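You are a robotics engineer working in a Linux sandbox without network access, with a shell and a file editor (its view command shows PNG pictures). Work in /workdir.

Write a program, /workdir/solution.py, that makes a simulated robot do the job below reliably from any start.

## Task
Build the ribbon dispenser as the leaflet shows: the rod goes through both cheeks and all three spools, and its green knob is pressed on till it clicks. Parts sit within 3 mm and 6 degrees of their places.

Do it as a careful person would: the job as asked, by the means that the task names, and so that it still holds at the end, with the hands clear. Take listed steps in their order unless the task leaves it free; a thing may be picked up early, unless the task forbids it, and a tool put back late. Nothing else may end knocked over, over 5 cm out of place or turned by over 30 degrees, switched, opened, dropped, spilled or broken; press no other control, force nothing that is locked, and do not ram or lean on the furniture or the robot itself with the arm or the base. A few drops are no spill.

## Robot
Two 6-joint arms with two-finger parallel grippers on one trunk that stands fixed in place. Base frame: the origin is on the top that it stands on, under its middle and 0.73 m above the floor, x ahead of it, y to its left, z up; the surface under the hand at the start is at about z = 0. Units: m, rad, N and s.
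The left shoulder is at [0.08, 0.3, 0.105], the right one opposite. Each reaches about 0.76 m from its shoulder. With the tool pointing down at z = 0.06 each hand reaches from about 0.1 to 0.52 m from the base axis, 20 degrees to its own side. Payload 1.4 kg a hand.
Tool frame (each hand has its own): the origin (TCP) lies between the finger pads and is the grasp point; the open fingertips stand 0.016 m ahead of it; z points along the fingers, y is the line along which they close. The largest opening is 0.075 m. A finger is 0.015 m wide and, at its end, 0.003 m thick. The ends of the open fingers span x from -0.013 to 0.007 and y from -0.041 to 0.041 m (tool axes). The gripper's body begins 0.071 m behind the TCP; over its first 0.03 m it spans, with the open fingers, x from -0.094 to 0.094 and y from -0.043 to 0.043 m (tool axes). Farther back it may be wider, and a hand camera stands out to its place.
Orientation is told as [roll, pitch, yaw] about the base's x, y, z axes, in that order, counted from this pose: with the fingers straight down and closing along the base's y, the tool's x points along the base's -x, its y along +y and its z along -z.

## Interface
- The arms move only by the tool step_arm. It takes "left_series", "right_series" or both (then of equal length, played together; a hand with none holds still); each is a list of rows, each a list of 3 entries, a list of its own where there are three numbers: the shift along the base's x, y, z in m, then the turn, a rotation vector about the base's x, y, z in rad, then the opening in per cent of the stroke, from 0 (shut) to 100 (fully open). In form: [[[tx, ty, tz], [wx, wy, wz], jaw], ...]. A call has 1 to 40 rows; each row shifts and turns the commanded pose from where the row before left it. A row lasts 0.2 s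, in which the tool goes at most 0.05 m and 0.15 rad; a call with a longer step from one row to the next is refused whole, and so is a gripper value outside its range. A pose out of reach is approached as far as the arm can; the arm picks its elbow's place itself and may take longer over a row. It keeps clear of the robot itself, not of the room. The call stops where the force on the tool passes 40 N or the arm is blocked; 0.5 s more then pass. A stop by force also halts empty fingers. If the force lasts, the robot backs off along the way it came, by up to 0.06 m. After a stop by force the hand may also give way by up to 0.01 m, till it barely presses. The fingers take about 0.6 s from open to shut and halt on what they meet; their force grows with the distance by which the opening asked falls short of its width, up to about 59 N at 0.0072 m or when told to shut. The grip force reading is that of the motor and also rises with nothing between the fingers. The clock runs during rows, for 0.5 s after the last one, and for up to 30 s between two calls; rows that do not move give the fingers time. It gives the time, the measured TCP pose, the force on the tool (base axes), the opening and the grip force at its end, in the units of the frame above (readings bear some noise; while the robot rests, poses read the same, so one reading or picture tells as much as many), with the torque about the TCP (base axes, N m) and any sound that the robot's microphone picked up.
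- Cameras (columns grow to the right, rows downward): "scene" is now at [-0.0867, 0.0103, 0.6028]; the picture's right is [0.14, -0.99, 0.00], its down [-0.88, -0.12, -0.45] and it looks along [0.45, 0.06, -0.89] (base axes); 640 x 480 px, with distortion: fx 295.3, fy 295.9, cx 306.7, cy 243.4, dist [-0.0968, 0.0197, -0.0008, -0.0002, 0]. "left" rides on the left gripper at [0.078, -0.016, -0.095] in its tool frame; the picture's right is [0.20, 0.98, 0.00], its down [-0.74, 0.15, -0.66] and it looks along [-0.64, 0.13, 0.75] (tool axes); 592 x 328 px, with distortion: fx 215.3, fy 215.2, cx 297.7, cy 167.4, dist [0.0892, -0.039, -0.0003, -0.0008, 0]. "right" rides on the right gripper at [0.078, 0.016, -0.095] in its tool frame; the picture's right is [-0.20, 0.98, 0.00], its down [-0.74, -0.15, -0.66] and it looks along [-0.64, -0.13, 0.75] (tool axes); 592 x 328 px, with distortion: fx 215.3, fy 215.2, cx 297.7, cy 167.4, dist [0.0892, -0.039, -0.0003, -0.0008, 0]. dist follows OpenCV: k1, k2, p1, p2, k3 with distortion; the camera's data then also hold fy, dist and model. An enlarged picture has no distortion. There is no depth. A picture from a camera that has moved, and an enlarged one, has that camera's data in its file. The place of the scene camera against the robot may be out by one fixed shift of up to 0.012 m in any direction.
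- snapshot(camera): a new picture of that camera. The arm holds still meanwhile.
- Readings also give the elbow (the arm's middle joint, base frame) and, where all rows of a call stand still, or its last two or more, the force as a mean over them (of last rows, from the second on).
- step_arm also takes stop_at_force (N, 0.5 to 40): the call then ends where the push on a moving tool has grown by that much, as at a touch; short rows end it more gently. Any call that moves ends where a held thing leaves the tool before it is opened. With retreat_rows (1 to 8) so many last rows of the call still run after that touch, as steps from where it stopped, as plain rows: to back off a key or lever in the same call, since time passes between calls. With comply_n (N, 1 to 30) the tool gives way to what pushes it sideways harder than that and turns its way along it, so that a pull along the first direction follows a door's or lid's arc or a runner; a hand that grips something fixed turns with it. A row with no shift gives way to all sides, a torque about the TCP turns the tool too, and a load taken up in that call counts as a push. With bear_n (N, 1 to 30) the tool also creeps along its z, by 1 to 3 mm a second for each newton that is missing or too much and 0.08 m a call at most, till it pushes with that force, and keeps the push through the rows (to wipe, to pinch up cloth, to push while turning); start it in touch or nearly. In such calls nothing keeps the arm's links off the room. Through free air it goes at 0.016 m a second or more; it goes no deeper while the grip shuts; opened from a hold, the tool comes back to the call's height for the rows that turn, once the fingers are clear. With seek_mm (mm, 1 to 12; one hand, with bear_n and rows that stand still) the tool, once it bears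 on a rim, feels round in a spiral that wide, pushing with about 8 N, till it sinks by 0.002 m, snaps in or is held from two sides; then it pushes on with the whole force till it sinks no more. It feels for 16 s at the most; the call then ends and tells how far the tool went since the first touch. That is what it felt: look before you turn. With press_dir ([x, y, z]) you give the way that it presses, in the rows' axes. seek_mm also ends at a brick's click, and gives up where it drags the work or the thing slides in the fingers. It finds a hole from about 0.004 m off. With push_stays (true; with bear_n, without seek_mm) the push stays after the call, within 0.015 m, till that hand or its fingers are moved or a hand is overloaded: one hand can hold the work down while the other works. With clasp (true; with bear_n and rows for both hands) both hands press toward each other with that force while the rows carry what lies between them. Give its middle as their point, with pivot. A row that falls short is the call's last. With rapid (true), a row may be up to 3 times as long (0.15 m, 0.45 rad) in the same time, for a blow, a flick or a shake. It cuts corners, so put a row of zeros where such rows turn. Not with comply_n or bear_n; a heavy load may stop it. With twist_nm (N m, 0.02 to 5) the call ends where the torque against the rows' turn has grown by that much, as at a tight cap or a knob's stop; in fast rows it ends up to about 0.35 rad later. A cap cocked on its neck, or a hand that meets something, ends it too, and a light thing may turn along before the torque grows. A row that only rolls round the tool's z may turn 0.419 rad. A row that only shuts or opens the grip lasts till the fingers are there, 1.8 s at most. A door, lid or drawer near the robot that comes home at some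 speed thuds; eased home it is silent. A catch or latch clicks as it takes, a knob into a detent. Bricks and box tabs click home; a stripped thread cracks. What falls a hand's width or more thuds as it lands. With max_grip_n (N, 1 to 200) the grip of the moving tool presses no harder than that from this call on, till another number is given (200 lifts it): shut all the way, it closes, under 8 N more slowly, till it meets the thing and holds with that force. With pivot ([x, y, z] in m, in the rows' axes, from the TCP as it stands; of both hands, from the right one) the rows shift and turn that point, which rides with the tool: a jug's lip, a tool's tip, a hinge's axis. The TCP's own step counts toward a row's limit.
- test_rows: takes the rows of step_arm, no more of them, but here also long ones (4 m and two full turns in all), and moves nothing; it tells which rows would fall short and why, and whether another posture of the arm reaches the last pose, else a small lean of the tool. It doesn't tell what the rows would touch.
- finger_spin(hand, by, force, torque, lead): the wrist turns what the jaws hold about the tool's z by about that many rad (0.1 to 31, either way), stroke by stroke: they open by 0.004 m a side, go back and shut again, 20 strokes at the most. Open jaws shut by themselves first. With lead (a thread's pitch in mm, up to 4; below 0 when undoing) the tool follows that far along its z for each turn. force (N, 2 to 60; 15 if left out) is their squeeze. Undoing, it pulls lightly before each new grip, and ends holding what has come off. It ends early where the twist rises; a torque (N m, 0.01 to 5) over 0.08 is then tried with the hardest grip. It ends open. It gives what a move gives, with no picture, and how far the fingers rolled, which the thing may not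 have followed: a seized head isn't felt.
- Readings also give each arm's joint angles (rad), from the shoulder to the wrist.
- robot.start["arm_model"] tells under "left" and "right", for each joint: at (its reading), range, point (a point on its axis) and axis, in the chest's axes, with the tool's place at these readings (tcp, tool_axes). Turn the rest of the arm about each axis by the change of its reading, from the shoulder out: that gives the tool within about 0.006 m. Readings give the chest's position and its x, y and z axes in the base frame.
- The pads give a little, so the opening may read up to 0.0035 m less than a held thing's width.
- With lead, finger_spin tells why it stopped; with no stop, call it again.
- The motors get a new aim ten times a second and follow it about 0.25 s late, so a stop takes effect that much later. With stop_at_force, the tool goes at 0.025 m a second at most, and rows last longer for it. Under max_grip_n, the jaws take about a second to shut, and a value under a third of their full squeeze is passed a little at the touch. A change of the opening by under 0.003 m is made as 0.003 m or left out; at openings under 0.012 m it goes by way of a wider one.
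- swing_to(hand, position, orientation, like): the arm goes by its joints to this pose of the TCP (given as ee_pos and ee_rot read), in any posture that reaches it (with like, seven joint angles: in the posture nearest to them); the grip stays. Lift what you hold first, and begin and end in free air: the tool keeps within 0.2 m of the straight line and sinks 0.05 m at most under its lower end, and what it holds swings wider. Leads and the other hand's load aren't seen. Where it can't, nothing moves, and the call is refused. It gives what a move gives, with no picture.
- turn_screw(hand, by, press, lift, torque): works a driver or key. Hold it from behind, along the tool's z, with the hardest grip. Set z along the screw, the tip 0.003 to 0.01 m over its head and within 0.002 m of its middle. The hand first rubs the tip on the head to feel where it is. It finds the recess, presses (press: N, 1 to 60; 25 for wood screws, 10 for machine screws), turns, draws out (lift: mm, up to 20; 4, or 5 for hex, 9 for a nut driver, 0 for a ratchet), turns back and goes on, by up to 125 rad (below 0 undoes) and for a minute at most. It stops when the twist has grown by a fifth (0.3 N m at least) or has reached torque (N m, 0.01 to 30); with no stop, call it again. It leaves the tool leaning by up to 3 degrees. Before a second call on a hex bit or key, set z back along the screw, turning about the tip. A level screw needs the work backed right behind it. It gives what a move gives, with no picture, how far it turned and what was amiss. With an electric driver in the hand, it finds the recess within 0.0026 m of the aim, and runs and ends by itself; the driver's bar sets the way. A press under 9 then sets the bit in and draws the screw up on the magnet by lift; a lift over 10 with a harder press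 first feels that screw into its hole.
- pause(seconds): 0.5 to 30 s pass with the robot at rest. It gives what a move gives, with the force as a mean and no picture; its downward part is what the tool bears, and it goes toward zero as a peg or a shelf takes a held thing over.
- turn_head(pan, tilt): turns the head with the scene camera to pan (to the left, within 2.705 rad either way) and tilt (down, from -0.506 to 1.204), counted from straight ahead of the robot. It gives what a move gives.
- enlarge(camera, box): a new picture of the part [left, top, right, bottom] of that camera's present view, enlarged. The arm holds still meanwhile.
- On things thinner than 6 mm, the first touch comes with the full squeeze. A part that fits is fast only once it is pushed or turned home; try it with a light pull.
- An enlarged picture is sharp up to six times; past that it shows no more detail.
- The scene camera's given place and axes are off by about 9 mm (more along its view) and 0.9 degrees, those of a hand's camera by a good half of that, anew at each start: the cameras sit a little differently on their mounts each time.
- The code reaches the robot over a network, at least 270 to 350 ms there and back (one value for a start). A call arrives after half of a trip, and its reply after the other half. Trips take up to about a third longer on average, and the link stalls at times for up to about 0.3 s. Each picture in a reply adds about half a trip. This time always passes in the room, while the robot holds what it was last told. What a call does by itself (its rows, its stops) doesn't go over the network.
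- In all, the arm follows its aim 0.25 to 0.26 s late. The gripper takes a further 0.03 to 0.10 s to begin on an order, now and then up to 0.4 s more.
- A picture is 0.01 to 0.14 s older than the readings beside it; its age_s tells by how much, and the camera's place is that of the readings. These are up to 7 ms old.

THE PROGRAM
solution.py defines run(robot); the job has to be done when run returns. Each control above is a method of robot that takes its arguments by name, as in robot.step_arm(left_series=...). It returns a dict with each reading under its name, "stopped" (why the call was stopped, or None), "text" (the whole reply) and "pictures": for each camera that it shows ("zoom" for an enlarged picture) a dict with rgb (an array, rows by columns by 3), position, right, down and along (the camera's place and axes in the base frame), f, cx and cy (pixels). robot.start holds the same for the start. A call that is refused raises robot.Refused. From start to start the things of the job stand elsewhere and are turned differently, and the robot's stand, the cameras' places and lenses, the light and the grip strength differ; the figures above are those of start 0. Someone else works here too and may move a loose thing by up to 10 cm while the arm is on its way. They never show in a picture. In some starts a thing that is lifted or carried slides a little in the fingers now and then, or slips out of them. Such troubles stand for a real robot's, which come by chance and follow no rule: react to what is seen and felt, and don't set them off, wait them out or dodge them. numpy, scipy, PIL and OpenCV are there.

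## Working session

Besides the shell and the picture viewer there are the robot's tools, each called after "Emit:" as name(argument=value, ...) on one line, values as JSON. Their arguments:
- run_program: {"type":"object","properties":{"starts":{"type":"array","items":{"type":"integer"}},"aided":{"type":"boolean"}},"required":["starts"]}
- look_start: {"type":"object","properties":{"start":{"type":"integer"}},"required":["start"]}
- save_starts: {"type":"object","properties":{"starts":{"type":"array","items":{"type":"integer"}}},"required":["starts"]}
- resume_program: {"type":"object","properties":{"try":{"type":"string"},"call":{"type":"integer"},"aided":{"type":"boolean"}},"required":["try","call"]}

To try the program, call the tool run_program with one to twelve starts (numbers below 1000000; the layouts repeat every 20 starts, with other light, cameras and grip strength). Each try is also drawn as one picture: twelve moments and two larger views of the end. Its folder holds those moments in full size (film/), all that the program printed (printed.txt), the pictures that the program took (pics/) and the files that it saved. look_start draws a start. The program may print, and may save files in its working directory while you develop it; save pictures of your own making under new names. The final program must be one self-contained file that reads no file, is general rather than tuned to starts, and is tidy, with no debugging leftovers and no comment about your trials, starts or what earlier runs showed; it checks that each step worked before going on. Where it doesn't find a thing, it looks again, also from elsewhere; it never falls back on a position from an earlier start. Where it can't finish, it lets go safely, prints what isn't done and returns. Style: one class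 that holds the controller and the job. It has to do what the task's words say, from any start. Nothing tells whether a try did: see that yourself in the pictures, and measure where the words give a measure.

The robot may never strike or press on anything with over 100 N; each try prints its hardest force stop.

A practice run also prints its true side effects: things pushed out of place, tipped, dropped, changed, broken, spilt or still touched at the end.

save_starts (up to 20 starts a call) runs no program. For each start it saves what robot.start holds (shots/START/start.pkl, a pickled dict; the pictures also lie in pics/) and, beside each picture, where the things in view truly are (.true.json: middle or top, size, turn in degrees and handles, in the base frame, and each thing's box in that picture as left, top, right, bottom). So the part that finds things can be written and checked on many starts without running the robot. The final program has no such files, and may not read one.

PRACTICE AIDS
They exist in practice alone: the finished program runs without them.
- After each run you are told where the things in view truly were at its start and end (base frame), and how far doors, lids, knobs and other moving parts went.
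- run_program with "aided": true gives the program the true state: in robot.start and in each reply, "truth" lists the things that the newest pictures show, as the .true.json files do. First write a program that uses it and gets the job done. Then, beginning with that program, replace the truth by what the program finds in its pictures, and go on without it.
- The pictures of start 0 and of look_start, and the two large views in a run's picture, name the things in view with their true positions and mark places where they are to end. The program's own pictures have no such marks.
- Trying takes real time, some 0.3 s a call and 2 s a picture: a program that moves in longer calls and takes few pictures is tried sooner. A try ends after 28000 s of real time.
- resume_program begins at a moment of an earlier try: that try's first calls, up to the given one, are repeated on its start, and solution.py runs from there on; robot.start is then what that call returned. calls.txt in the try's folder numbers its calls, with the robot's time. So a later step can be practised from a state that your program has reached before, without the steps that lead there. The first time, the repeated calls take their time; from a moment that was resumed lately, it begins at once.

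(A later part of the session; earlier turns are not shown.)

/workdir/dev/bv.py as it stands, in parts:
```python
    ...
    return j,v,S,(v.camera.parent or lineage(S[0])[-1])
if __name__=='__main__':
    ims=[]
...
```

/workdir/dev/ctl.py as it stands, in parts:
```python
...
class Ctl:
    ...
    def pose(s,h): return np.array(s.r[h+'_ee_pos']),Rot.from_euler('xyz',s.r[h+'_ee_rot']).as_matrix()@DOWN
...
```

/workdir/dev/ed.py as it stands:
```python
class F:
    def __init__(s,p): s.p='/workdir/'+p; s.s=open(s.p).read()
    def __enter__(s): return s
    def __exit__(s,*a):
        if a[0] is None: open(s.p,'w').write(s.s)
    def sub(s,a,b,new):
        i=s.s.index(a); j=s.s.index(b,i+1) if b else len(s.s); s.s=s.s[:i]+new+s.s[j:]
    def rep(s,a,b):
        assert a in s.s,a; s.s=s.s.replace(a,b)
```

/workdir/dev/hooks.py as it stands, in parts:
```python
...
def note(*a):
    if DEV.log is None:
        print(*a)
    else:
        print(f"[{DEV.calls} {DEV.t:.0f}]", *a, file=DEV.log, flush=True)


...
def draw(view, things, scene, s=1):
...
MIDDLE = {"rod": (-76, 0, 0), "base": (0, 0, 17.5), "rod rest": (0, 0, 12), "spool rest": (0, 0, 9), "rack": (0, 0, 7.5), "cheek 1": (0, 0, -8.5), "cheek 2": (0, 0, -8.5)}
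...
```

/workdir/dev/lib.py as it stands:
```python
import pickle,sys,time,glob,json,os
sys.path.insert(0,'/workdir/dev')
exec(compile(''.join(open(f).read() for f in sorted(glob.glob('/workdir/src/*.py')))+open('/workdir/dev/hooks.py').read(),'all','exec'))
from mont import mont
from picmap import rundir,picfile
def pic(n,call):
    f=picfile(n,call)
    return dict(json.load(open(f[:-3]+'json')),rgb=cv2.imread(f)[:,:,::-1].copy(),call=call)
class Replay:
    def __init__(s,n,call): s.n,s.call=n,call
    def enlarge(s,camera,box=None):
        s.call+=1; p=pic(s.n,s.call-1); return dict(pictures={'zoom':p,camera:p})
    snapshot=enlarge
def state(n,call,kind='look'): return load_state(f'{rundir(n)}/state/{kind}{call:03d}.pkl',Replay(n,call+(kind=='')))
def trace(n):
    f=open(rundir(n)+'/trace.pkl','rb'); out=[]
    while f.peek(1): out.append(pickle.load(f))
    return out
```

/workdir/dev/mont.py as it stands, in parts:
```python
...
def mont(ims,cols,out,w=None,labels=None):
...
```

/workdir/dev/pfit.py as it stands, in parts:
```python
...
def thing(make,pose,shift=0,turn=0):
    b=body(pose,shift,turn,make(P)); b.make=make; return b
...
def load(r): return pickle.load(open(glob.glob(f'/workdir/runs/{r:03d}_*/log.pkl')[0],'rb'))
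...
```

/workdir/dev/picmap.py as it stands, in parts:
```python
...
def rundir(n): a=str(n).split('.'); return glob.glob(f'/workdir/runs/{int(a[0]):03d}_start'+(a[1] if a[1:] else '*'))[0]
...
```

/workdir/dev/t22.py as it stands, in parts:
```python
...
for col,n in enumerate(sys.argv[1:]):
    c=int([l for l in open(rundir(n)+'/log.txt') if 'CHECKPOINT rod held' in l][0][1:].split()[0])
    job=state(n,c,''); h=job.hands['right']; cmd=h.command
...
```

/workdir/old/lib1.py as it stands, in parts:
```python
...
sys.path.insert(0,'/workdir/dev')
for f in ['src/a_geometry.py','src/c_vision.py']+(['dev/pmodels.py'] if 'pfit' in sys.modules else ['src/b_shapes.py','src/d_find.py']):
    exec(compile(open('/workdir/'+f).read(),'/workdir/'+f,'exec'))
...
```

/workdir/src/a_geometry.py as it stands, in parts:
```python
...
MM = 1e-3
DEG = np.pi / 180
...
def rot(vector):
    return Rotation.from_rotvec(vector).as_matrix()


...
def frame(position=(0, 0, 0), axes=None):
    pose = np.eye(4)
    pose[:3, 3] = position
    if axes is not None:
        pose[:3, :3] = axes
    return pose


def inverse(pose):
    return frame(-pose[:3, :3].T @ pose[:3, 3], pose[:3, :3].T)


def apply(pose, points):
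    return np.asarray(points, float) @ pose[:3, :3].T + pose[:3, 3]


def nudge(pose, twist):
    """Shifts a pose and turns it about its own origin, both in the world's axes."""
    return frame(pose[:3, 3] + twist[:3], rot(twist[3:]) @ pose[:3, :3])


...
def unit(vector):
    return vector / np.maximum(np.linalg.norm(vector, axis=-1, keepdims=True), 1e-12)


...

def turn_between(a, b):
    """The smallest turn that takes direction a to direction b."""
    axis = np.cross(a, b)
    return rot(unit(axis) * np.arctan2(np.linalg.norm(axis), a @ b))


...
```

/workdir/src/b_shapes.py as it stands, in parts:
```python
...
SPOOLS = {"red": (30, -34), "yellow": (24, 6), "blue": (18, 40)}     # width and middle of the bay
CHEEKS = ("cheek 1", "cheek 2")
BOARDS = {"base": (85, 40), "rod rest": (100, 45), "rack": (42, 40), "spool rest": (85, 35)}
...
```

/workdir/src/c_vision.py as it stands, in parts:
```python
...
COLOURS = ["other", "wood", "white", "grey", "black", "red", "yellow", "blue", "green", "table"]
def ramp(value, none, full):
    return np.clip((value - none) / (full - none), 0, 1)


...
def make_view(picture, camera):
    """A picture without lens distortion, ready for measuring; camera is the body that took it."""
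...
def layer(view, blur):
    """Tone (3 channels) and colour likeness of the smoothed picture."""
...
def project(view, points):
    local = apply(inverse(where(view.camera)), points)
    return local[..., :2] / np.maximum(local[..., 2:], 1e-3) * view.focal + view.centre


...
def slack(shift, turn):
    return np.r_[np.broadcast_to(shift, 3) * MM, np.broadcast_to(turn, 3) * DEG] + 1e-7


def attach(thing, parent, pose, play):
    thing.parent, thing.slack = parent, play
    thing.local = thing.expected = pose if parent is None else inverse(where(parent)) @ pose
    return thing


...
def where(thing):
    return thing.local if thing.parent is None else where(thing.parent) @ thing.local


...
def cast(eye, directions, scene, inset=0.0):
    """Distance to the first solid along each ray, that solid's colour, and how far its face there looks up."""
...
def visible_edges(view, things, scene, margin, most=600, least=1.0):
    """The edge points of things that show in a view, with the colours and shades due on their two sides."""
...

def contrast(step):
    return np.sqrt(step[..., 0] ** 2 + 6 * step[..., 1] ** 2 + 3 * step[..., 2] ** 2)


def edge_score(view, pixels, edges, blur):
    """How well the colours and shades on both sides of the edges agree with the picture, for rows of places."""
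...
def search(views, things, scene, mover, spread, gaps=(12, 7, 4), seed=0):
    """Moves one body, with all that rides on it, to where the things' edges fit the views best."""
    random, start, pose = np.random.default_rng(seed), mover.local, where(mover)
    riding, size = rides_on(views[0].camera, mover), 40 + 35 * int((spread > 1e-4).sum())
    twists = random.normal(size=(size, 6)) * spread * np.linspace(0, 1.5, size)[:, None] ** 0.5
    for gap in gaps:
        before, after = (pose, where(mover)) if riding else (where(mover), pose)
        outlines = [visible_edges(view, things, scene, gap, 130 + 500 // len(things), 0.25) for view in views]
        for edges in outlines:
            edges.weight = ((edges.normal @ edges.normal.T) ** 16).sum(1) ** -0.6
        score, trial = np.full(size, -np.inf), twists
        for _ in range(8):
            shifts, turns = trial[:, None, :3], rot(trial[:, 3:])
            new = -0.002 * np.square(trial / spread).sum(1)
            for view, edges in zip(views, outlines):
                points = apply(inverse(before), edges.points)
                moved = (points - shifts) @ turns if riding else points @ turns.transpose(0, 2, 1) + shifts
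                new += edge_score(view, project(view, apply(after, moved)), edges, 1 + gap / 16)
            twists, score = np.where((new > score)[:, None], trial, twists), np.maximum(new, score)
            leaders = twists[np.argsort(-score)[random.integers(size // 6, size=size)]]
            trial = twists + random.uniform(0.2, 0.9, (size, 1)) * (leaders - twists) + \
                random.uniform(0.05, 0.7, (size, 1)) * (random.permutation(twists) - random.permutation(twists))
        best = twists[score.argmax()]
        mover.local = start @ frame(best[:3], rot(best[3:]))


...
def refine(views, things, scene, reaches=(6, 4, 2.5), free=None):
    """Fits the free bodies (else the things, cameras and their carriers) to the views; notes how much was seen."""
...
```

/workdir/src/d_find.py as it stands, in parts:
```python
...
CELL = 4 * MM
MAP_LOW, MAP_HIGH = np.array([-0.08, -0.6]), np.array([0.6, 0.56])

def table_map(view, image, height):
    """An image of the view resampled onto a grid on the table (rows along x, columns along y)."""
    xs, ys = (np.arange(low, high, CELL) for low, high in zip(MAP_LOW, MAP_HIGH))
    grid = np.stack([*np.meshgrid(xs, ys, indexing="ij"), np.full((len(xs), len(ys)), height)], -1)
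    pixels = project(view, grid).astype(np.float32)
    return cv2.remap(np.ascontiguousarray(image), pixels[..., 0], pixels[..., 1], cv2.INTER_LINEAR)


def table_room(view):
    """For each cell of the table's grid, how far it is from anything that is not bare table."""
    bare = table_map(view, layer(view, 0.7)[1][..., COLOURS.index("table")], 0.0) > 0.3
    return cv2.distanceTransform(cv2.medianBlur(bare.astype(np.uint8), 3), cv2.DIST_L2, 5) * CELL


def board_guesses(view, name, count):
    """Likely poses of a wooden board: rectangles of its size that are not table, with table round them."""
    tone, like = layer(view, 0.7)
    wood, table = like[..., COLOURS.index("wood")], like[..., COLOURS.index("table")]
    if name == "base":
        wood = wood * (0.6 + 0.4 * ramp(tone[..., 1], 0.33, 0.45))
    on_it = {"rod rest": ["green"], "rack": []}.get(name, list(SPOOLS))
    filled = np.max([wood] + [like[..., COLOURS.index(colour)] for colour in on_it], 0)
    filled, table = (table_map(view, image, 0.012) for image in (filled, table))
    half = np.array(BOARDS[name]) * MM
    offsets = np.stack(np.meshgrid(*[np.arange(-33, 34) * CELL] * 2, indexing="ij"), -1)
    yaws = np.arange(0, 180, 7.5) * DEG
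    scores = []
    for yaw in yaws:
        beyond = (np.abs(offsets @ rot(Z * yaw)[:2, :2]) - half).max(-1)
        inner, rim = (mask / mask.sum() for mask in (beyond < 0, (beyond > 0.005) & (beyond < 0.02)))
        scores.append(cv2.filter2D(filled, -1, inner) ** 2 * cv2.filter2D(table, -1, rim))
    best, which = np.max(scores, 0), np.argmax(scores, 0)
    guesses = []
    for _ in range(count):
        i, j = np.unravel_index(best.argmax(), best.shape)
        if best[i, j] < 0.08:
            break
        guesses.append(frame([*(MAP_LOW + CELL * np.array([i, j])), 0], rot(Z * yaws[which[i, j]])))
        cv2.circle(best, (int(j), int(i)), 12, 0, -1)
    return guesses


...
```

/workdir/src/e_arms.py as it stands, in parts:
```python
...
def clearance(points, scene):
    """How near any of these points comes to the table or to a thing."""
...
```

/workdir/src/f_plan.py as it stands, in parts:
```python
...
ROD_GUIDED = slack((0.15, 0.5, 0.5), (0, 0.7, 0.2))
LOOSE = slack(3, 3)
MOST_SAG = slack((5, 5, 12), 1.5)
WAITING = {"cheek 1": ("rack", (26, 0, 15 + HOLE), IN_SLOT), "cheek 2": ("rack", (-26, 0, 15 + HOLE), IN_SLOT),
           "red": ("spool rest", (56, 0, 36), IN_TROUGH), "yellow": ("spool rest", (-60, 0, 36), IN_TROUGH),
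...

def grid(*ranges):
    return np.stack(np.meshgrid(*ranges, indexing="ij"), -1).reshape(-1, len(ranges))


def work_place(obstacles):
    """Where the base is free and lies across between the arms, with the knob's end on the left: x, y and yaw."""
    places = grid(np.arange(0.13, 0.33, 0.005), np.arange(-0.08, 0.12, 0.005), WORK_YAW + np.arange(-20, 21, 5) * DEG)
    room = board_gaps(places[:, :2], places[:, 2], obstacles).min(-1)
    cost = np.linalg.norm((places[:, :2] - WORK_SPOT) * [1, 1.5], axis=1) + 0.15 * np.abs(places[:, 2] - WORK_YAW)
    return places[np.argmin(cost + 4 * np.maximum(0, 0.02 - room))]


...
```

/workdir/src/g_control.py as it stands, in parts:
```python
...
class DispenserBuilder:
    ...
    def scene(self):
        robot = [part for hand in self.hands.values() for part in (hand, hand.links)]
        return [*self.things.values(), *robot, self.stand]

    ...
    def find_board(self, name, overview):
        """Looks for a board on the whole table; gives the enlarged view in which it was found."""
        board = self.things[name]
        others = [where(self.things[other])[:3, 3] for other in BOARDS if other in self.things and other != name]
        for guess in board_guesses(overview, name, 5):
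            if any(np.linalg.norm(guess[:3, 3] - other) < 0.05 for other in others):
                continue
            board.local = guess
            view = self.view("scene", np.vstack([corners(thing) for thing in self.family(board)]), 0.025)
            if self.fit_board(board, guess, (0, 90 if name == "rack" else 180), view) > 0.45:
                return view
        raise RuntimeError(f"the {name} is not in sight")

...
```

View /workdir/my/a.png

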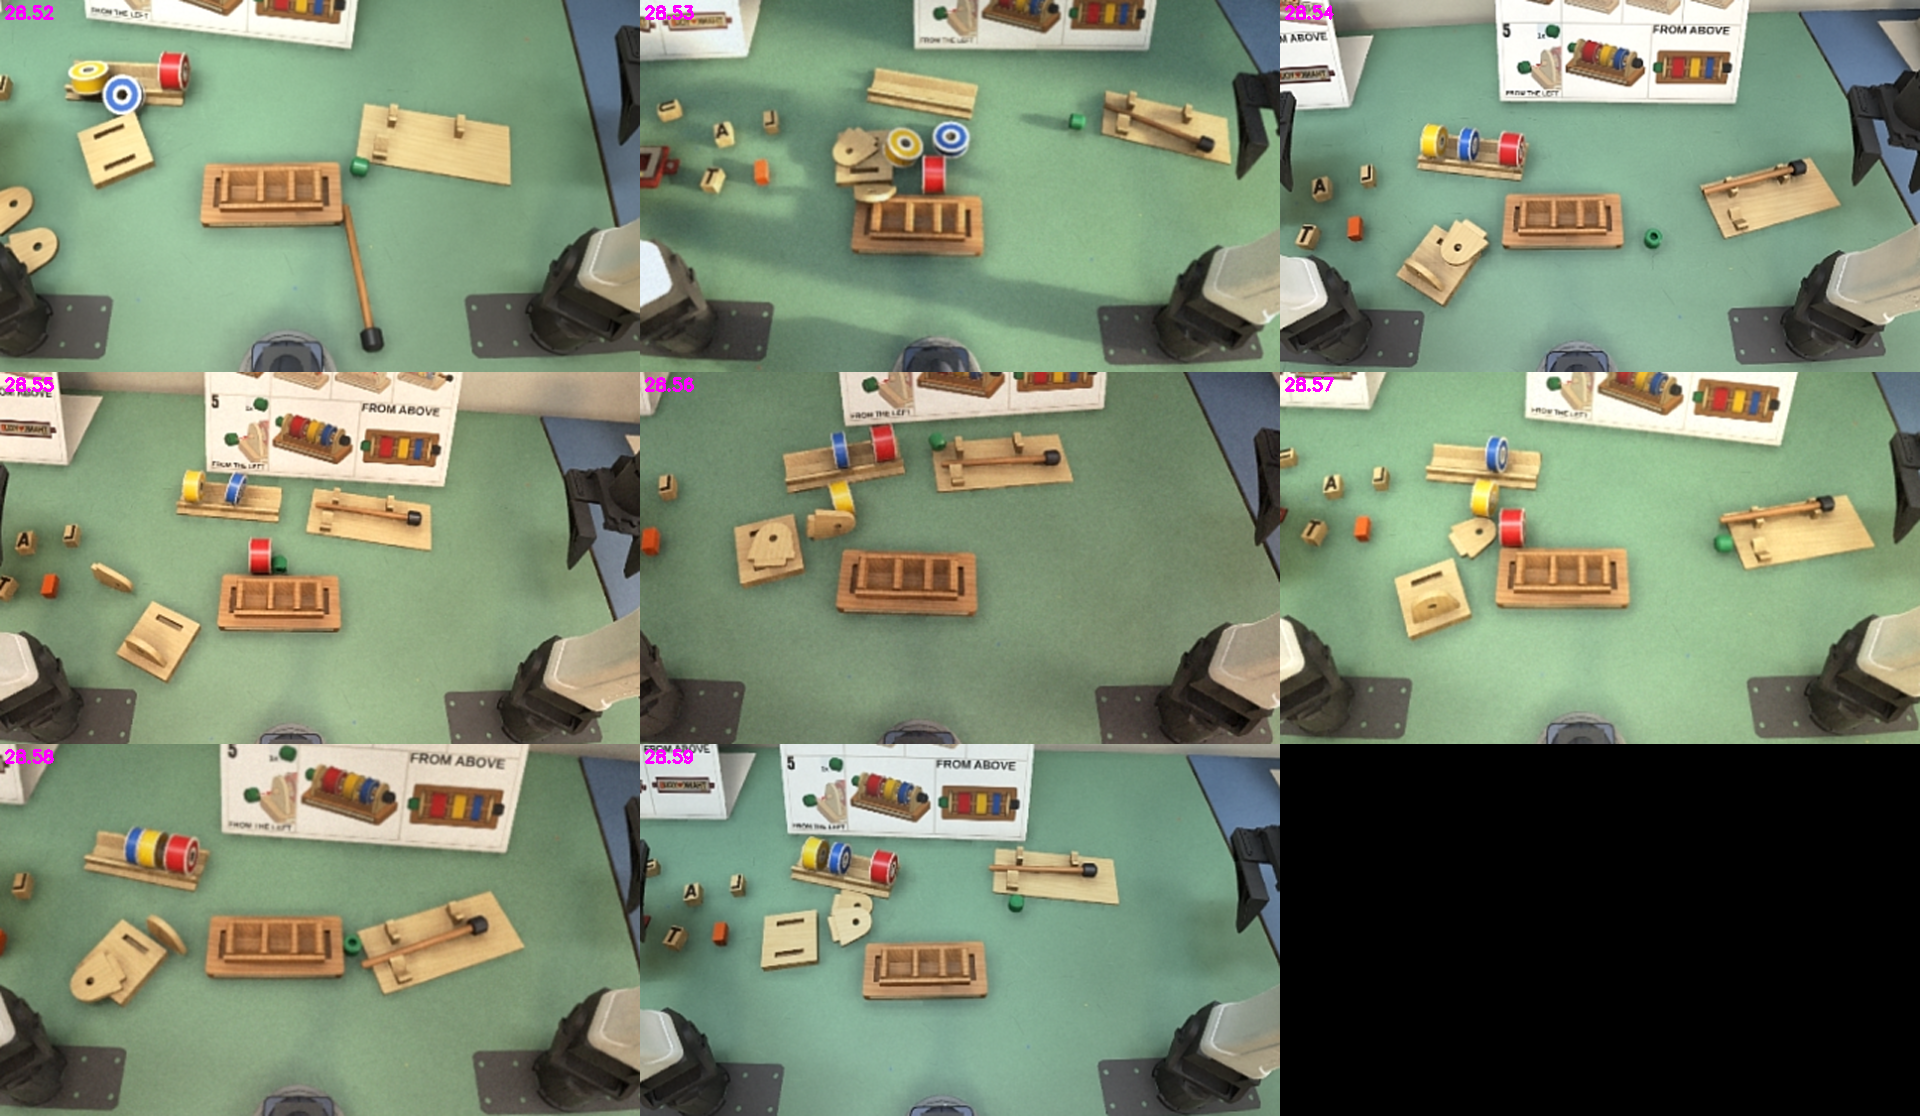

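```bash
cd /workdir && PYTHONPATH=dev python3 - <<'E'
from ed import F
with F('src/d_find.py') as f:
    f.sub('    guesses = []\n    for _ in range(count):',None,'''    return [frame([*(MAP_LOW + CELL * np.array(cell)), 0], rot(Z * yaws[which[cell]])) for cell in peaks(best, 0.08, 12)]


def part_guesses(view, before, name):
    """Likely places of a loose part: where its colour shows and the picture has changed."""
    colour, size = {"rod": ("black", 24), "knob": ("green", 24)}.get(name, ("wood" if name in CHEEKS else name, 54))
    tone, like = layer(view, 0.7)
    fresh = ramp(contrast(tone - layer(before, 0.7)[0]), 0.1, 0.3) * like[..., COLOURS.index(colour)]
    heat = cv2.GaussianBlur(table_map(view, fresh, 0.02), (0, 0), size * MM / 3 / CELL)
    return [np.r_[MAP_LOW + CELL * np.array(cell), 0.02] for cell in peaks(heat, 0.06, 9)]


def resting_turns(name):
    """The ways in which a loose part can lie."""
    if name in CHEEKS:
        ways = [(Y * 90, 360, 15), (X * 102, 360, 15), (X * 0, 180, 15)]
    elif name in SPOOLS:
        ways = [(Y * 0, 180, 15), (Y * 30, 360, 30), (Y * 60, 360, 45), (Y * 90, 1, 1)]
    elif name == "knob":
        ways = [(Y * 0, 360, 20), (Y * 90, 1, 1), (Y * -90, 1, 1)]
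    else:
        ways = [(Y * -2.6, 360, 2)]
    return [rot(Z * yaw * DEG) @ rot(lean * DEG) for lean, most, step in ways for yaw in range(0, most, step)]


def ground(thing, eye, scene):
    """Slides a thing along the line of sight to where it rests on the table or on other things."""
    sight, others = thing.local[:3, 3] - eye, [other for other in scene if other is not thing]
    points = apply(thing.local, thing.shape.edges[::3, :3])
    for rise in np.arange(0, 60) * MM - points[:, 2].min():
        if clearance(points + sight * rise / sight[2], others) > -1.5 * MM:
            break
    thing.local = thing.expected = nudge(thing.local, np.r_[sight * rise / sight[2], 0, 0, 0])


def fit_loose(view, thing, scene, spot):
    """Tries a loose part round a spot in all ways in which it can lie; gives how much the best fit shows, and its pose."""
    camera, starts, fits = where(view.camera), [], []
    scale = view.focal[0] / apply(inverse(camera), spot)[2]
    shifts = grid(*[np.arange(-24, 25, 1.5) * MM] * 2)
    for turn in resting_turns(thing.name):
        attach(thing, None, frame(spot, turn), TUMBLED)
        edges = weighted(visible_edges(view, [thing], [thing], 3 * MM * scale, 200, 0.4))
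        scores = edge_score(view, edges.pixels + scale * shifts[:, None], edges, 1.5)
        starts.append((scores.max(), frame(spot + camera[:3, :2] @ shifts[scores.argmax()], turn)))
    for seed, (_, thing.local) in enumerate(sorted(starts, key=lambda start: -start[0])[:10]):
        ground(thing, camera[:3, 3], scene)
        search([view], [thing], scene, thing, TUMBLED / (1, 3)[thing.name == "rod"], seed=seed)
        for _ in range(2):
            ground(thing, camera[:3, 3], scene)
            refine([view], [thing], scene, free=[thing])
        fits.append((thing.seen * thing.count / (thing.count + 15), thing.local))
    note("   loose", thing.name, np.array([fit[0] for fit in fits]))
    return max(fits, key=lambda fit: fit[0])
''')
    f.rep('def board_guesses(view, name, count):','''def peaks(heat, least, apart):
    """The cells of up to five peaks of a map, the highest first."""
    heat = heat.copy()
    for _ in range(5):
        cell = np.unravel_index(heat.argmax(), heat.shape)
        if heat[cell] > least:
            yield cell
        cv2.circle(heat, (int(cell[1]), int(cell[0])), apart, 0, -1)


def board_guesses(view, name):''')
with F('src/c_vision.py') as f:
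    f.rep('''        outlines = [visible_edges(view, things, scene, gap, 130 + 500 // len(things), 0.25) for view in views]
        for edges in outlines:
            edges.weight = ((edges.normal @ edges.normal.T) ** 16).sum(1) ** -0.6
''','''        outlines = [weighted(visible_edges(view, things, scene, gap, 130 + 500 // len(things), 0.25)) for view in views]
''')
    f.rep('def contrast(step):','''def weighted(edges):
    """Lets edges of a rare direction count for more."""
    edges.weight = ((edges.normal @ edges.normal.T) ** 16).sum(1) ** -0.6
    return edges


def contrast(step):''')
with F('src/f_plan.py') as f:
    f.rep("LOOSE = slack(3, 3)\n","LOOSE = slack(3, 3)\nTUMBLED = slack(3, 10)\n")
with F('src/g_control.py') as f:
    f.rep("board_guesses(overview, name, 5)","board_guesses(overview, name)")
E
grep -n "base \[" runs/028_start53/log.txt | head -3; grep -E "snapshot|enlarge" runs/028_start53/calls.txt | head -20
cat > dev/t23.py <<'E'
from lib import *
import ast
def cases(s):
    n=f'28.{s}'; L=open(rundir(n)+'/log.txt').read().split('\n'); out=[]
    for l in L:
        if 'CHECKPOINT lost' in l: out.append(dict(n=n,c=int(l[1:].split()[0]),name=l.split('lost ')[1],true=[]))
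        elif ' TRUE ' in l: out[-1]['true'].append(ast.literal_eval(l[l.index('{'):]))
    return out
if __name__=='__main__':
  only=sys.argv[2].split(',') if sys.argv[2:] else None
  for s in map(int,sys.argv[1].split(',')):
    cs=cases(s); job=state(cs[0]['n'],cs[0]['c'],''); cam=job.cameras['scene']; n=cs[0]['n']
    before=make_view(pic(n,8),cam)
    saved=pickle.load(open(f'/workdir/my/loose{s}.pkl','rb')) if os.path.exists(f'/workdir/my/loose{s}.pkl') else {}
    for k in cs:
        name=k['name']; part=job.things[name]; t0=time.time()
        over=make_view(pic(n,k['c']+1),cam)
        if only and name.split()[0] not in only:
            attach(part,None,saved[name],LOOSE); before=over; continue
        attach(part,None,frame(-9*Z),LOOSE)
        others=[apply(where(job.things[o]),[0,0,-.0085]) for o in CHEEKS if o!=name] if name in CHEEKS else [np.zeros(3)]
        i=int(np.argmax([np.linalg.norm(t['centre']-others[0]) for t in k['true']])); t=k['true'][i]
        view=make_view(pic(n,k['c']+3+i),cam)
        gs=part_guesses(over,before,name); before=over
        d=[abs(np.linalg.norm(g[:2]-t['centre'][:2])-(0.076 if name=='rod' else 0)) for g in gs]
        j=int(np.argmin(np.array(d)+0.02*np.arange(len(d)))) if gs else -1
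        spot=gs[j] if gs and d[j]<0.035 else (np.array(t['centre']) if name!='rod' else gs[0])
        q,part.local=fit_loose(view,part,job.scene(),spot); part.expected=part.local; saved[name]=part.local
        p=apply(part.local,np.array(MIDDLE.get(name,(0,0,0)))*MM)
        print(s,name,'guess',j,np.round(np.array(d)*1e3),'q %.2f'%q,'err',(p-t['centre'])/MM,'axis z %.0f'%np.degrees(np.arcsin(part.local[2,0])),'true tilt',t['tilt'],'%.1fs'%(time.time()-t0),flush=True)
        cv2.imwrite(f'/workdir/my/loose_{s}_{name.replace(" ","")}.jpg',draw(view,[part],job.scene())[:,:,::-1])
    pickle.dump(saved,open(f'/workdir/my/loose{s}.pkl','wb'))
E
cd dev; export OMP_NUM_THREADS=1; (python3 t23.py 52,53,54,55 > /tmp/a.txt 2>&1 &  python3 t23.py 56,57,58,59 > /tmp/b.txt 2>&1; wait); cat /tmp/a.txt /tmp/b.txt | paste - - | sed -E 's/ +/ /g; s/0\.([0-9])/.\1/g'
```

```text
2:[9 4] try base [0.92 0.82 0.92] (-1.2 -0.6 -0.5 y-0.2)
6:[12 4] base [0.16 0.05 2.37] [ 0.2   0.02 -1.57] right 1.3224572853331886 [0.2  0.02 0.03]
10:[16 21]    lock base [301, 301]
3 4.6 s snapshot
4 5.4 s enlarge
5 5.8 s enlarge
6 6.4 s enlarge
7 7.0 s enlarge
8 7.6 s snapshot
9 8.2 s enlarge
10 9.6 s enlarge
11 11.2 s enlarge
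12 12.7 s enlarge
15 21.6 s enlarge
16 22.1 s enlarge
18 25.8 s enlarge
27 49.1 s enlarge
30 57.7 s enlarge
31 58.2 s enlarge
33 62.8 s enlarge
39 79.7 s snapshot
40 80.2 s enlarge
41 80.7 s enlarge
 loose cheek 1 [.69 .69 .69 .69 .6 .12 .14 .13 .27 .17]	52 cheek 1 guess 2 [386. 282. 12. 350. 318.] q .69 err [-1.69 -.62 -.01] axis z -89 true tilt 90 2.8s
 loose red [.77 .76 .11 .06 .08 .07 .04 .08 .03 .03]	52 red guess 0 [14. 48. 27. 48. 37.] q .77 err [-.84 -.03 -.57] axis z -0 true tilt 90 3.2s
 loose rod [0. 0. 0. 0. 0. 0. 0. 0. 0. 0.]	52 rod guess 0 [394. 446. 412. 469. 526.] q .00 err [ 34.71 -457.51 -.13] axis z 3 true tilt 93 .4s
 loose knob [.75 .47 .26 .76 .41 .38 .46 .25 .39 .47]	52 knob guess 0 [4.] q .76 err [-.76 -.31 -.35] axis z -0 true tilt 90 1.5s
 loose yellow [.72 .08 .03 .68 .69 .17 .04 .03 .03 .06]	52 yellow guess 0 [13. 47. 27. 43. 34.] q .72 err [ .19 .04 -1.28] axis z -46 true tilt 136 3.6s
 loose cheek 2 [.74 .74 .74 .74 .21 .37 .05 .37 .19 .09]	52 cheek 2 guess 0 [ 9. 150. 27. 177. 300.] q .74 err [-1.65 -.9 .28] axis z -89 true tilt 90 2.3s
 loose blue [.74 .72 .72 .43 .72 .72 .43 .2 .58 .07]	52 blue guess 0 [ 7. 31. 42. 31. 42.] q .74 err [-1.29 -.86 1.27] axis z -57 true tilt 33 2.8s
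 loose cheek 1 [.17 .71 .18 .2 .18 .23 .66 .2 .16 .21]	53 cheek 1 guess 1 [188. 116. 139. 178. 151.] q .71 err [-1.13 -.51 .1 ] axis z -88 true tilt 90 3.1s
 loose red [.82 .87 .04 .06 .02 .05 .82 .01 .01 .03]	53 red guess 0 [ 5. 31. 41. 35. 36.] q .87 err [-.63 -.46 -.3 ] axis z -1 true tilt 90 2.8s
 loose rod [.55 .54 .3 .32 .31 .31 .31 .32 .31 .31]	53 rod guess 1 [110. 78. 69. 199. 59.] q .55 err [ 56.29 -241.88 .84] axis z -2 true tilt 93 2.8s
 loose knob [.45 .76 .46 .42 .38 .4 .39 .39 .44 .38]	53 knob guess 0 [4.] q .76 err [-1.51 .62 -.06] axis z 0 true tilt 90 1.4s
 loose yellow [.81 .31 .18 .19 .8 .8 .2 .8 .26 .21]	53 yellow guess 0 [ 6. 32. 31. 41. 41.] q .81 err [-1.33 .43 .03] axis z -58 true tilt 32 2.9s
 loose cheek 2 [.25 .28 .42 .28 .27 .24 .17 .42 .22 .26]	53 cheek 2 guess 1 [48. 10. 42. 44. 27.] q .42 err [16.96 24.18 17.24] axis z 2 true tilt 43 3.2s
 loose blue [.77 .38 .29 .18 .79 .18 .12 .18 .18 .19]	53 blue guess 0 [ 2. 38. 34. 36. 37.] q .79 err [-1.33 .09 .82] axis z -90 true tilt 180 2.6s
 loose cheek 1 [.6 .24 .51 .22 .23 .49 .59 .23 .31 .14]	54 cheek 1 guess 0 [182. 218. 253. 153. 215.] q .60 err [-19.21 1.76 9.66] axis z -5 true tilt 0 3.0s
 loose red [.05 .07 .78 .08 .24 .02 .05 .09 .04 .04]	54 red guess 0 [13. 25. 47. 39. 49.] q .78 err [-.65 .05 -.14] axis z -0 true tilt 90 3.3s
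 loose rod [.23 .25 .29 .24 .28 .53 .24 .28 .25 .54]	54 rod guess 3 [133. 157. 213. 8. 302.] q .54 err [-.31 3.44 3.13] axis z 1 true tilt 90 4.8s
 loose knob [.46 .85 .32 .43 .36 .31 .38 .41 .49 .41]	54 knob guess 0 [2.] q .85 err [-.36 -.51 -.72] axis z 90 true tilt 180 1.5s
 loose yellow [.7 .71 .1 .72 .07 .72 .07 .04 .33 .33]	54 yellow guess 0 [15. 43. 32.] q .72 err [-1.09 .51 -.61] axis z -0 true tilt 90 3.1s
 loose cheek 2 [.72 .23 .21 .16 .11 .2 .26 .22 .17 .18]	54 cheek 2 guess 0 [ 4. 34. 405. 369. 38.] q .72 err [-.74 .39 -2.78] axis z -87 true tilt 90 3.1s
 loose blue [.77 .75 .08 .08 .09 .09 .1 .05 .04 .05]	54 blue guess 0 [17. 23. 50.] q .77 err [-.35 .34 -.9 ] axis z -0 true tilt 90 3.2s
 loose cheek 1 [.63 .29 .25 .45 .17 .25 .34 .15 .28 .18]	55 cheek 1 guess 0 [148. 175. 184. 212. 146.] q .63 err [-19.81 3.06 8.84] axis z -6 true tilt 0 3.0s
 loose red [.57 .02 .54 .03 .05 .02 .02 .07 .06 .04]	55 red guess 0 [ 2. 37. 35. 499. 39.] q .57 err [-1.5 .01 .36] axis z -1 true tilt 90 2.7s
 loose rod [0. 0. 0. 0. 0. 0. 0. 0. 0. 0.]	55 rod guess 0 [278. 385. 349. 395. 384.] q .00 err [ -77.21 -345.07 -5.13] axis z 3 true tilt 93 .4s
 loose knob [.55 .41 .45 .42 .79 .37 .35 .51 .37 .5 ]	55 knob guess 0 [3.] q .79 err [-.77 .33 -.61] axis z -0 true tilt 90 1.5s
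 loose yellow [.67 .06 .66 .07 .08 .06 .03 .33 .11 .07]	55 yellow guess 0 [ 6. 37. 36.] q .67 err [-.04 -.37 -1.16] axis z -0 true tilt 90 3.2s
 loose cheek 2 [.74 .41 .46 .26 .26 .74 .21 .15 .45 .74]	55 cheek 2 guess 1 [108. 9. 29. 72. 141.] q .74 err [-.91 -.17 -.08] axis z 0 true tilt 103 2.7s
 loose blue [.77 .36 .14 .15 .12 .14 .76 .07 .04 .76]	55 blue guess 0 [20. 18. 56. 42.] q .77 err [-1.46 -.24 -.12] axis z 8 true tilt 98 3.1s
 loose cheek 1 [.55 .28 .12 .18 .2 .41 .55 .22 .28 .24]	56 cheek 1 guess 3 [173. 120. 142. 9. 106.] q .55 err [-.94 .73 -.2 ] axis z 0 true tilt 103 2.9s
 loose red [.74 .05 .06 .72 .06 .75 .05 .07 .22 .07]	56 red guess 1 [521. 18. 19. 529. 54.] q .75 err [-.91 -.38 -.86] axis z 0 true tilt 90 3.3s
 loose rod [0. 0. 0. 0. 0. 0. 0. 0. 0. 0.]	56 rod guess 3 [414. 384. 418. 311. 414.] q .00 err [ -66.94 -485.73 -5.13] axis z 3 true tilt 93 .4s
 loose knob [.36 .7 .7 .41 .36 .33 .5 .35 .42 .43]	56 knob guess 0 [4.] q .70 err [ .23 .26 -1.61] axis z 0 true tilt 90 1.7s
 loose yellow [.05 .03 .03 .43 .55 .54 .49 .04 .05 .03]	56 yellow guess 0 [13. 24. 49. 31. 48.] q .55 err [-2.16 -.16 .28] axis z 0 true tilt 90 2.8s
 loose cheek 2 [.23 .16 .33 .4 .29 .17 .15 .33 .2 .18]	56 cheek 2 guess 0 [ 13. 382. 24. 48. 37.] q .40 err [-48.83 -.37 27.12] axis z 2 true tilt 90 3.0s
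 loose blue [.93 .93 .07 .93 .93 .92 .11 .92 .93 .05]	56 blue guess 0 [12. 49. 24.] q .93 err [-2.28 -.7 .1 ] axis z 0 true tilt 90 3.3s
 loose cheek 1 [.7 .7 .7 .3 .3 .31 .23 .69 .13 .11]	57 cheek 1 guess 4 [122. 150. 92. 182. 12.] q .70 err [-1.2 .57 -.65] axis z -89 true tilt 90 3.0s
 loose red [.56 .06 .54 .07 .54 .04 .05 .02 .05 .47]	57 red guess 0 [ 6. 37. 35. 359. 466.] q .56 err [-1.83 -.19 .48] axis z -0 true tilt 90 3.1s
 loose rod [.19 .19 .32 .22 .3 .16 .16 .3 .29 .06]	57 rod guess 0 [131. 148. 169. 109. 200.] q .32 err [ 16.55 -135.11 4.21] axis z 0 true tilt 90 3.6s
 loose knob [.7 .7 .33 .37 .69 .46 .46 .38 .27 .37]	57 knob guess 0 [7.] q .70 err [-1.53 -.15 -.08] axis z 0 true tilt 90 1.5s
 loose yellow [.66 .66 .11 .06 .11 .06 .45 .25 .05 .07]	57 yellow guess 0 [ 8. 35. 37. 29. 44.] q .66 err [-1.98 .22 .26] axis z -0 true tilt 90 2.7s
 loose cheek 2 [.39 .11 .39 .15 .21 .16 .24 .33 .34 .18]	57 cheek 2 guess 0 [327. 353. 401. 380. 294.] q .39 err [-22.77 .34 9.8 ] axis z 1 true tilt 0 3.1s
 loose blue [.81 .79 .09 .04 .09 .06 .43 .09 .79 .82]	57 blue guess 0 [22. 18. 55. 34. 43.] q .82 err [-.74 .49 -.84] axis z -4 true tilt 86 3.2s
 loose cheek 1 [.14 .28 .25 .27 .32 .15 .3 .78 .21 .78]	58 cheek 1 guess 4 [171. 276. 204. 239. 4.] q .78 err [ .01 .74 -3.59] axis z -89 true tilt 90 3.2s
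 loose red [.82 .82 .12 .04 .05 .06 .03 .05 .05 .04]	58 red guess 0 [ 10. 43. 29. 47. 387.] q .82 err [-1.01 -.7 -.73] axis z -0 true tilt 90 3.3s
 loose rod [0. 0. 0. 0. 0. 0. 0. 0. 0. 0.]	58 rod guess 0 [287. 310. 401. 357. 266.] q .00 err [ 147.01 -251.72 -3.88] axis z 2 true tilt 93 .8s
 loose knob [.71 .35 .37 .37 .46 .34 .27 .3 .37 .34]	58 knob guess 0 [4.] q .71 err [-.58 -.46 -.3 ] axis z 90 true tilt 180 1.8s
 loose yellow [.7 .69 .06 .68 .03 .05 .68 .12 .07 .08]	58 yellow guess 0 [17. 27. 50. 46. 36.] q .70 err [-1.29 -.04 -.6 ] axis z 0 true tilt 90 4.3s
 loose cheek 2 [.82 .27 .82 .82 .35 .29 .36 .12 .17 .37]	58 cheek 2 guess 0 [ 10. 47. 404. 28. 353.] q .82 err [-.91 -.39 -.65] axis z -1 true tilt 0 2.9s
 loose blue [.7 .29 .05 .16 .06 .24 .15 .07 .08 .7 ]	58 blue guess -1 [] q .70 err [-1.17 -.52 -1.27] axis z -0 true tilt 90 4.8s
 loose cheek 1 [.77 .18 .77 .26 .19 .36 .13 .1 .16 .1 ]	59 cheek 1 guess 0 [107. 136. 166. 177. 103.] q .77 err [-1.29 .38 -.52] axis z 0 true tilt 103 2.9s
 loose red [.74 .73 .12 .3 .08 .06 .09 .08 .05 .73]	59 red guess 0 [ 15. 23. 49. 483. 446.] q .74 err [-.07 -.16 -1.51] axis z -0 true tilt 90 3.0s
 loose rod [0. 0. 0. 0. 0. 0. 0. 0. 0. 0.]	59 rod guess 0 [275. 257. 265. 244. 296.] q .00 err [ -2.24 -344.75 -5.13] axis z 3 true tilt 93 .4s
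 loose knob [.42 .41 .62 .48 .41 .76 .61 .5 .55 .48]	59 knob guess 0 [7.] q .76 err [-.99 -.47 -.42] axis z -90 true tilt 0 1.5s
 loose yellow [.72 .71 .72 .74 .06 .25 .07 .72 .12 .11]	59 yellow guess 0 [18. 23. 52. 43. 40.] q .74 err [-1.05 .16 -1.01] axis z -0 true tilt 90 3.7s
 loose cheek 2 [.11 .13 .22 .1 .2 .22 .24 .29 .21 .14]	59 cheek 2 guess 1 [ 36. 2. 120. 72. 38.] q .29 err [-59.45 5.94 68.16] axis z 5 true tilt 90 3.4s
 loose blue [.8 .79 .14 .05 .4 .11 .09 .09 .06 .09]	59 blue guess 0 [14.] q .80 err [-1.42 -.51 -1.24] axis z -0 true tilt 90 3.2s
```

```bash
cd /workdir && PYTHONPATH=dev python3 - <<'E'
from ed import F
with F('src/d_find.py') as f:
    f.sub('def part_guesses','def resting_turns','''def part_guesses(view, before, name, last, scene):
    """Likely places of a loose part: where its colour has newly turned up, the nearer to its last place the better."""
    colour, size = {"rod": ("black", 24), "knob": ("green", 24)}.get(name, ("wood" if name in CHEEKS else name, 54))
    tone, like = layer(view, 0.7)
    fresh = ramp(contrast(tone - layer(before, 0.7)[0]), 0.1, 0.3) * like[..., COLOURS.index(colour)]
    cells, eye = table_cells(0.02), where(view.camera)[:3, 3]
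    covered = cast(eye, unit(cells - eye).reshape(-1, 3), [thing for thing in scene if thing.name not in BOARDS])[0] < 2
    fresh = table_map(view, fresh, 0.02) * ~covered.reshape(cells.shape[:2])
    heat = cv2.GaussianBlur(fresh, (0, 0), size * MM / 3 / CELL) / (1 + np.square((cells - last)[..., :2] / 0.15).sum(-1))
    return [cells[cell] for cell in peaks(heat, 0.02, 9, 8)]


''')
    f.sub('def table_map','def table_room','''def table_cells(height):
    """A grid of points over the table, with rows along x and columns along y."""
    xs, ys = (np.arange(low, high, CELL) for low, high in zip(MAP_LOW, MAP_HIGH))
    return grid(xs, ys, [height]).reshape(len(xs), len(ys), 3)


def table_map(view, image, height):
    """An image of the view resampled onto the table's grid."""
    pixels = project(view, table_cells(height)).astype(np.float32)
    return cv2.remap(np.ascontiguousarray(image), pixels[..., 0], pixels[..., 1], cv2.INTER_LINEAR)


''')
    f.rep('''def peaks(heat, least, apart):
    """The cells of up to five peaks of a map, the highest first."""
    heat = heat.copy()
    for _ in range(5):''','''def peaks(heat, least, apart, count):
    """The cells of a map's peaks, the highest first."""
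    heat = heat.copy()
    for _ in range(count):''')
    f.rep("peaks(best, 0.08, 12)","peaks(best, 0.08, 12, 5)")
    f.sub('    camera, starts, fits = where','        search([view]','''    camera, starts, fits = where(view.camera), [], []
    scale = view.focal[0] / apply(inverse(camera), spot)[2]
    shifts = grid(*[np.linspace(-1, 1, 33) * (24, 12)[thing.name == "rod"] * MM] * 2)
    for backdrop in ("other", "wood"):
        matches = []
        for turn in resting_turns(thing.name):
            attach(thing, None, frame(spot, turn), TUMBLED)
            edges = weighted(visible_edges(view, [thing], [thing], 3 * MM * scale, 200, 0.4))
            edges.sides[edges.sides == 0] = COLOURS.index(backdrop)
            scores = edge_score(view, edges.pixels + scale * shifts[:, None], edges, 1.5)
            matches.append((scores.max(), frame(spot + camera[:3, :2] @ shifts[scores.argmax()], turn)))
        starts += [pose for _, pose in sorted(matches, key=lambda match: -match[0])[:10]]
    for seed, thing.local in enumerate(starts):
        ground(thing, camera[:3, 3], scene)
''')
with F('src/f_plan.py') as f:
    f.sub('def grid(','def work_place','')
with F('src/a_geometry.py') as f:
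    f.rep('def turn_between','''def grid(*ranges):
    return np.stack(np.meshgrid(*ranges, indexing="ij"), -1).reshape(-1, len(ranges))


def turn_between''')
with F('dev/t23.py') as f:
    f.rep("part_guesses(over,before,name)","part_guesses(over,before,name,state(n,k['c'],'').things[name].last,job.scene())")
    f.rep("np.round(np.array(d)*1e3)","np.round(np.array(d)[:j+1]*1e3)")
E
cd dev; export OMP_NUM_THREADS=1; (python3 t23.py 52,53,54,55 cheek,rod > /tmp/a.txt 2>&1 &  python3 t23.py 56,57,58,59 cheek,rod > /tmp/b.txt 2>&1; wait); cat /tmp/a.txt /tmp/b.txt | paste - - | sed -E 's/ +/ /g; s/0\.([0-9])/.\1/g'; python3 - <<'E'
from lib import *
ims=[];lab=[]
for s in range(52,60):
    for p in ('cheek1','cheek2','rod'):
        ims.append(cv2.imread(f'/workdir/my/loose_{s}_{p}.jpg')[:,:,::-1].copy()); lab.append(f'{s} {p}')
mont(ims,6,'/workdir/my/a.png',320,lab)
E
```

```text
 loose cheek 1 [.69 .69 .69 .69 .14 .26 .13 .69 .13 .08 .69 .69 .69 .69 .1 .27 .26 .11 .19 .29]	52 cheek 1 guess 4 [164. 270. 306. 277. 12.] q .69 err [-1.69 -.61 -.02] axis z -89 true tilt 90 5.6s
 loose rod [.86 .85 .25 .23 .23 .23 .23 .24 .23 .23 .25 .25 .25 .24 .24 .23 .23 .23 .23 .24]	52 rod guess 0 [0.] q .86 err [-.96 .11 -.92] axis z 2 true tilt 93 6.8s
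 loose cheek 2 [.74 .74 .74 .36 .36 .74 .11 .24 .17 .08 .74 .74 .74 .18 .37 .37 .3 .16 .12 .43]	52 cheek 2 guess 1 [153. 17.] q .74 err [-1.65 -.9 .28] axis z -89 true tilt 90 4.3s
 loose cheek 1 [.66 .17 .18 .21 .66 .1 .19 .15 .16 .14 .18 .17 .66 .32 .06 .09 .08 .19 .19 .23]	53 cheek 1 guess 2 [107. 130. 18.] q .66 err [-.35 -.56 -.28] axis z -89 true tilt 90 6.2s
 loose rod [.22 .28 .28 .18 .69 .33 .19 .25 .72 .33 .29 .07 .29 .19 .35 .1 .09 .19 .12 .3 ]	53 rod guess 0 [2.] q .72 err [-5.62 3.61 6.07] axis z 9 true tilt 93 9.0s
 loose cheek 2 [.29 .29 .25 .34 .29 .25 .23 .31 .2 .36 .29 .41 .28 .3 .45 .25 .25 .24 .34 .37]	53 cheek 2 guess 0 [5.] q .45 err [-53.5 -24.87 41.74] axis z -12 true tilt 43 6.8s
 loose cheek 1 [.6 .24 .51 .22 .23 .49 .59 .23 .31 .14 .77 .36 .44 .6 .3 .11 .3 .2 .09 .09]	54 cheek 1 guess 0 [147.] q .77 err [-4.99 -3.98 9.35] axis z 0 true tilt 0 6.2s
 loose rod [.29 .29 .25 .54 .54 .27 .29 .26 .23 .25 .27 .23 .22 .27 .28 .29 .3 .24 .29 .24]	54 rod guess 0 [4.] q .54 err [-.23 3.38 3. ] axis z 1 true tilt 90 8.5s
 loose cheek 2 [.73 .25 .17 .24 .2 .22 .26 .09 .17 .14 .73 .7 .72 .05 .2 .21 .71 .28 .13 .2 ]	54 cheek 2 guess 0 [7.] q .73 err [-1.09 -.05 -1.82] axis z -87 true tilt 90 5.9s
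 loose cheek 1 [.63 .29 .25 .45 .17 .25 .34 .15 .28 .18 .63 .39 .36 .36 .63 .07 .15 .22 .32 .15]	55 cheek 1 guess 0 [134.] q .63 err [-4.98 -3.49 9.23] axis z 0 true tilt 0 6.4s
 loose rod [.44 .44 .35 .35 .13 .12 .44 .37 .36 .35 .11 .11 .37 .14 .13 .12 .13 .1 .35 .11]	55 rod guess 0 [2.] q .44 err [ -34.42 -148.6 12.74] axis z -9 true tilt 93 8.1s
 loose cheek 2 [.74 .44 .46 .28 .74 .27 .28 .74 .48 .14 .74 .45 .45 .26 .09 .74 .31 .09 .1 .13]	55 cheek 2 guess 1 [112. 2.] q .74 err [-.92 -.17 -.08] axis z 0 true tilt 103 5.5s
 loose cheek 1 [.55 .27 .18 .12 .55 .42 .21 .22 .22 .22 .08 .22 .21 .03 .26 .22 .23 .09 .14 .12]	56 cheek 1 guess 0 [7.] q .55 err [-.94 .73 -.19] axis z 0 true tilt 103 5.6s
 loose rod [.22 .2 .13 .2 .14 .19 .2 .15 .2 .1 .11 .1 .2 .18 .1 .19 .13 .11 .15 .12]	56 rod guess 0 [1.] q .22 err [ -.23 -151.3 18.96] axis z -13 true tilt 93 8.0s
 loose cheek 2 [.31 .2 .18 .32 .42 .18 .41 .15 .18 .14 .21 .72 .21 .17 .12 .12 .17 .13 .25 .26]	56 cheek 2 guess 0 [17.] q .72 err [-1.36 -.43 -.64] axis z -89 true tilt 90 6.1s
 loose cheek 1 [.7 .7 .7 .3 .3 .31 .23 .69 .13 .11 .7 .7 .7 .28 .11 .1 .2 .12 .3 .24]	57 cheek 1 guess 2 [ 98. 128. 12.] q .70 err [-1.23 .56 -.6 ] axis z -89 true tilt 90 5.7s
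 loose rod [.66 .23 .23 .21 .21 .23 .09 .21 .25 .25 .23 .06 .22 .2 .19 .24 .23 .2 .22 .22]	57 rod guess 0 [7.] q .66 err [-1.43 6.39 13.9 ] axis z -3 true tilt 90 8.9s
 loose cheek 2 [.39 .11 .39 .15 .21 .16 .24 .33 .34 .18 .72 .72 .15 .24 .29 .24 .13 .23 .13 .25]	57 cheek 2 guess 0 [301.] q .72 err [-4.45 -2.86 6.68] axis z -0 true tilt 0 6.3s
 loose cheek 1 [.26 .25 .15 .21 .27 .32 .3 .07 .78 .24 .31 .34 .78 .2 .06 .27 .78 .41 .23 .1 ]	58 cheek 1 guess 1 [163. 6.] q .78 err [ .02 .74 -3.61] axis z -89 true tilt 90 6.1s
 loose rod [.66 .15 .17 .18 .22 .18 .13 .21 .14 .15 .11 .18 .16 .27 .23 .12 .15 .14 .17 .13]	58 rod guess 0 [1.] q .66 err [ .47 -.35 -2.22] axis z 3 true tilt 93 9.2s
 loose cheek 2 [.82 .27 .82 .82 .3 .35 .37 .11 .36 .15 .82 .82 .27 .31 .17 .14 .14 .22 .19 .18]	58 cheek 2 guess 0 [6.] q .82 err [-.95 -.41 -.57] axis z -1 true tilt 0 5.7s
 loose cheek 1 [.77 .77 .19 .17 .36 .36 .22 .12 .14 .59 .77 .77 .2 .27 .2 .77 .12 .15 .11 .23]	59 cheek 1 guess 0 [9.] q .77 err [-1.29 .38 -.53] axis z 0 true tilt 103 5.5s
 loose rod [.2 .29 .33 .74 .26 .75 .11 .23 .11 .23 .12 .1 .11 .09 .11 .12 .13 .1 .11 .13]	59 rod guess 0 [1.] q .75 err [-.94 -.1 .05] axis z 3 true tilt 93 9.3s
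 loose cheek 2 [.13 .15 .14 .13 .17 .19 .24 .16 .14 .17 .24 .11 .09 .07 .19 .13 .1 .1 .38 .11]	59 cheek 2 guess 2 [117. 60. 4.] q .38 err [ 18.47 -25.26 24.38] axis z -16 true tilt 90 6.9s
```

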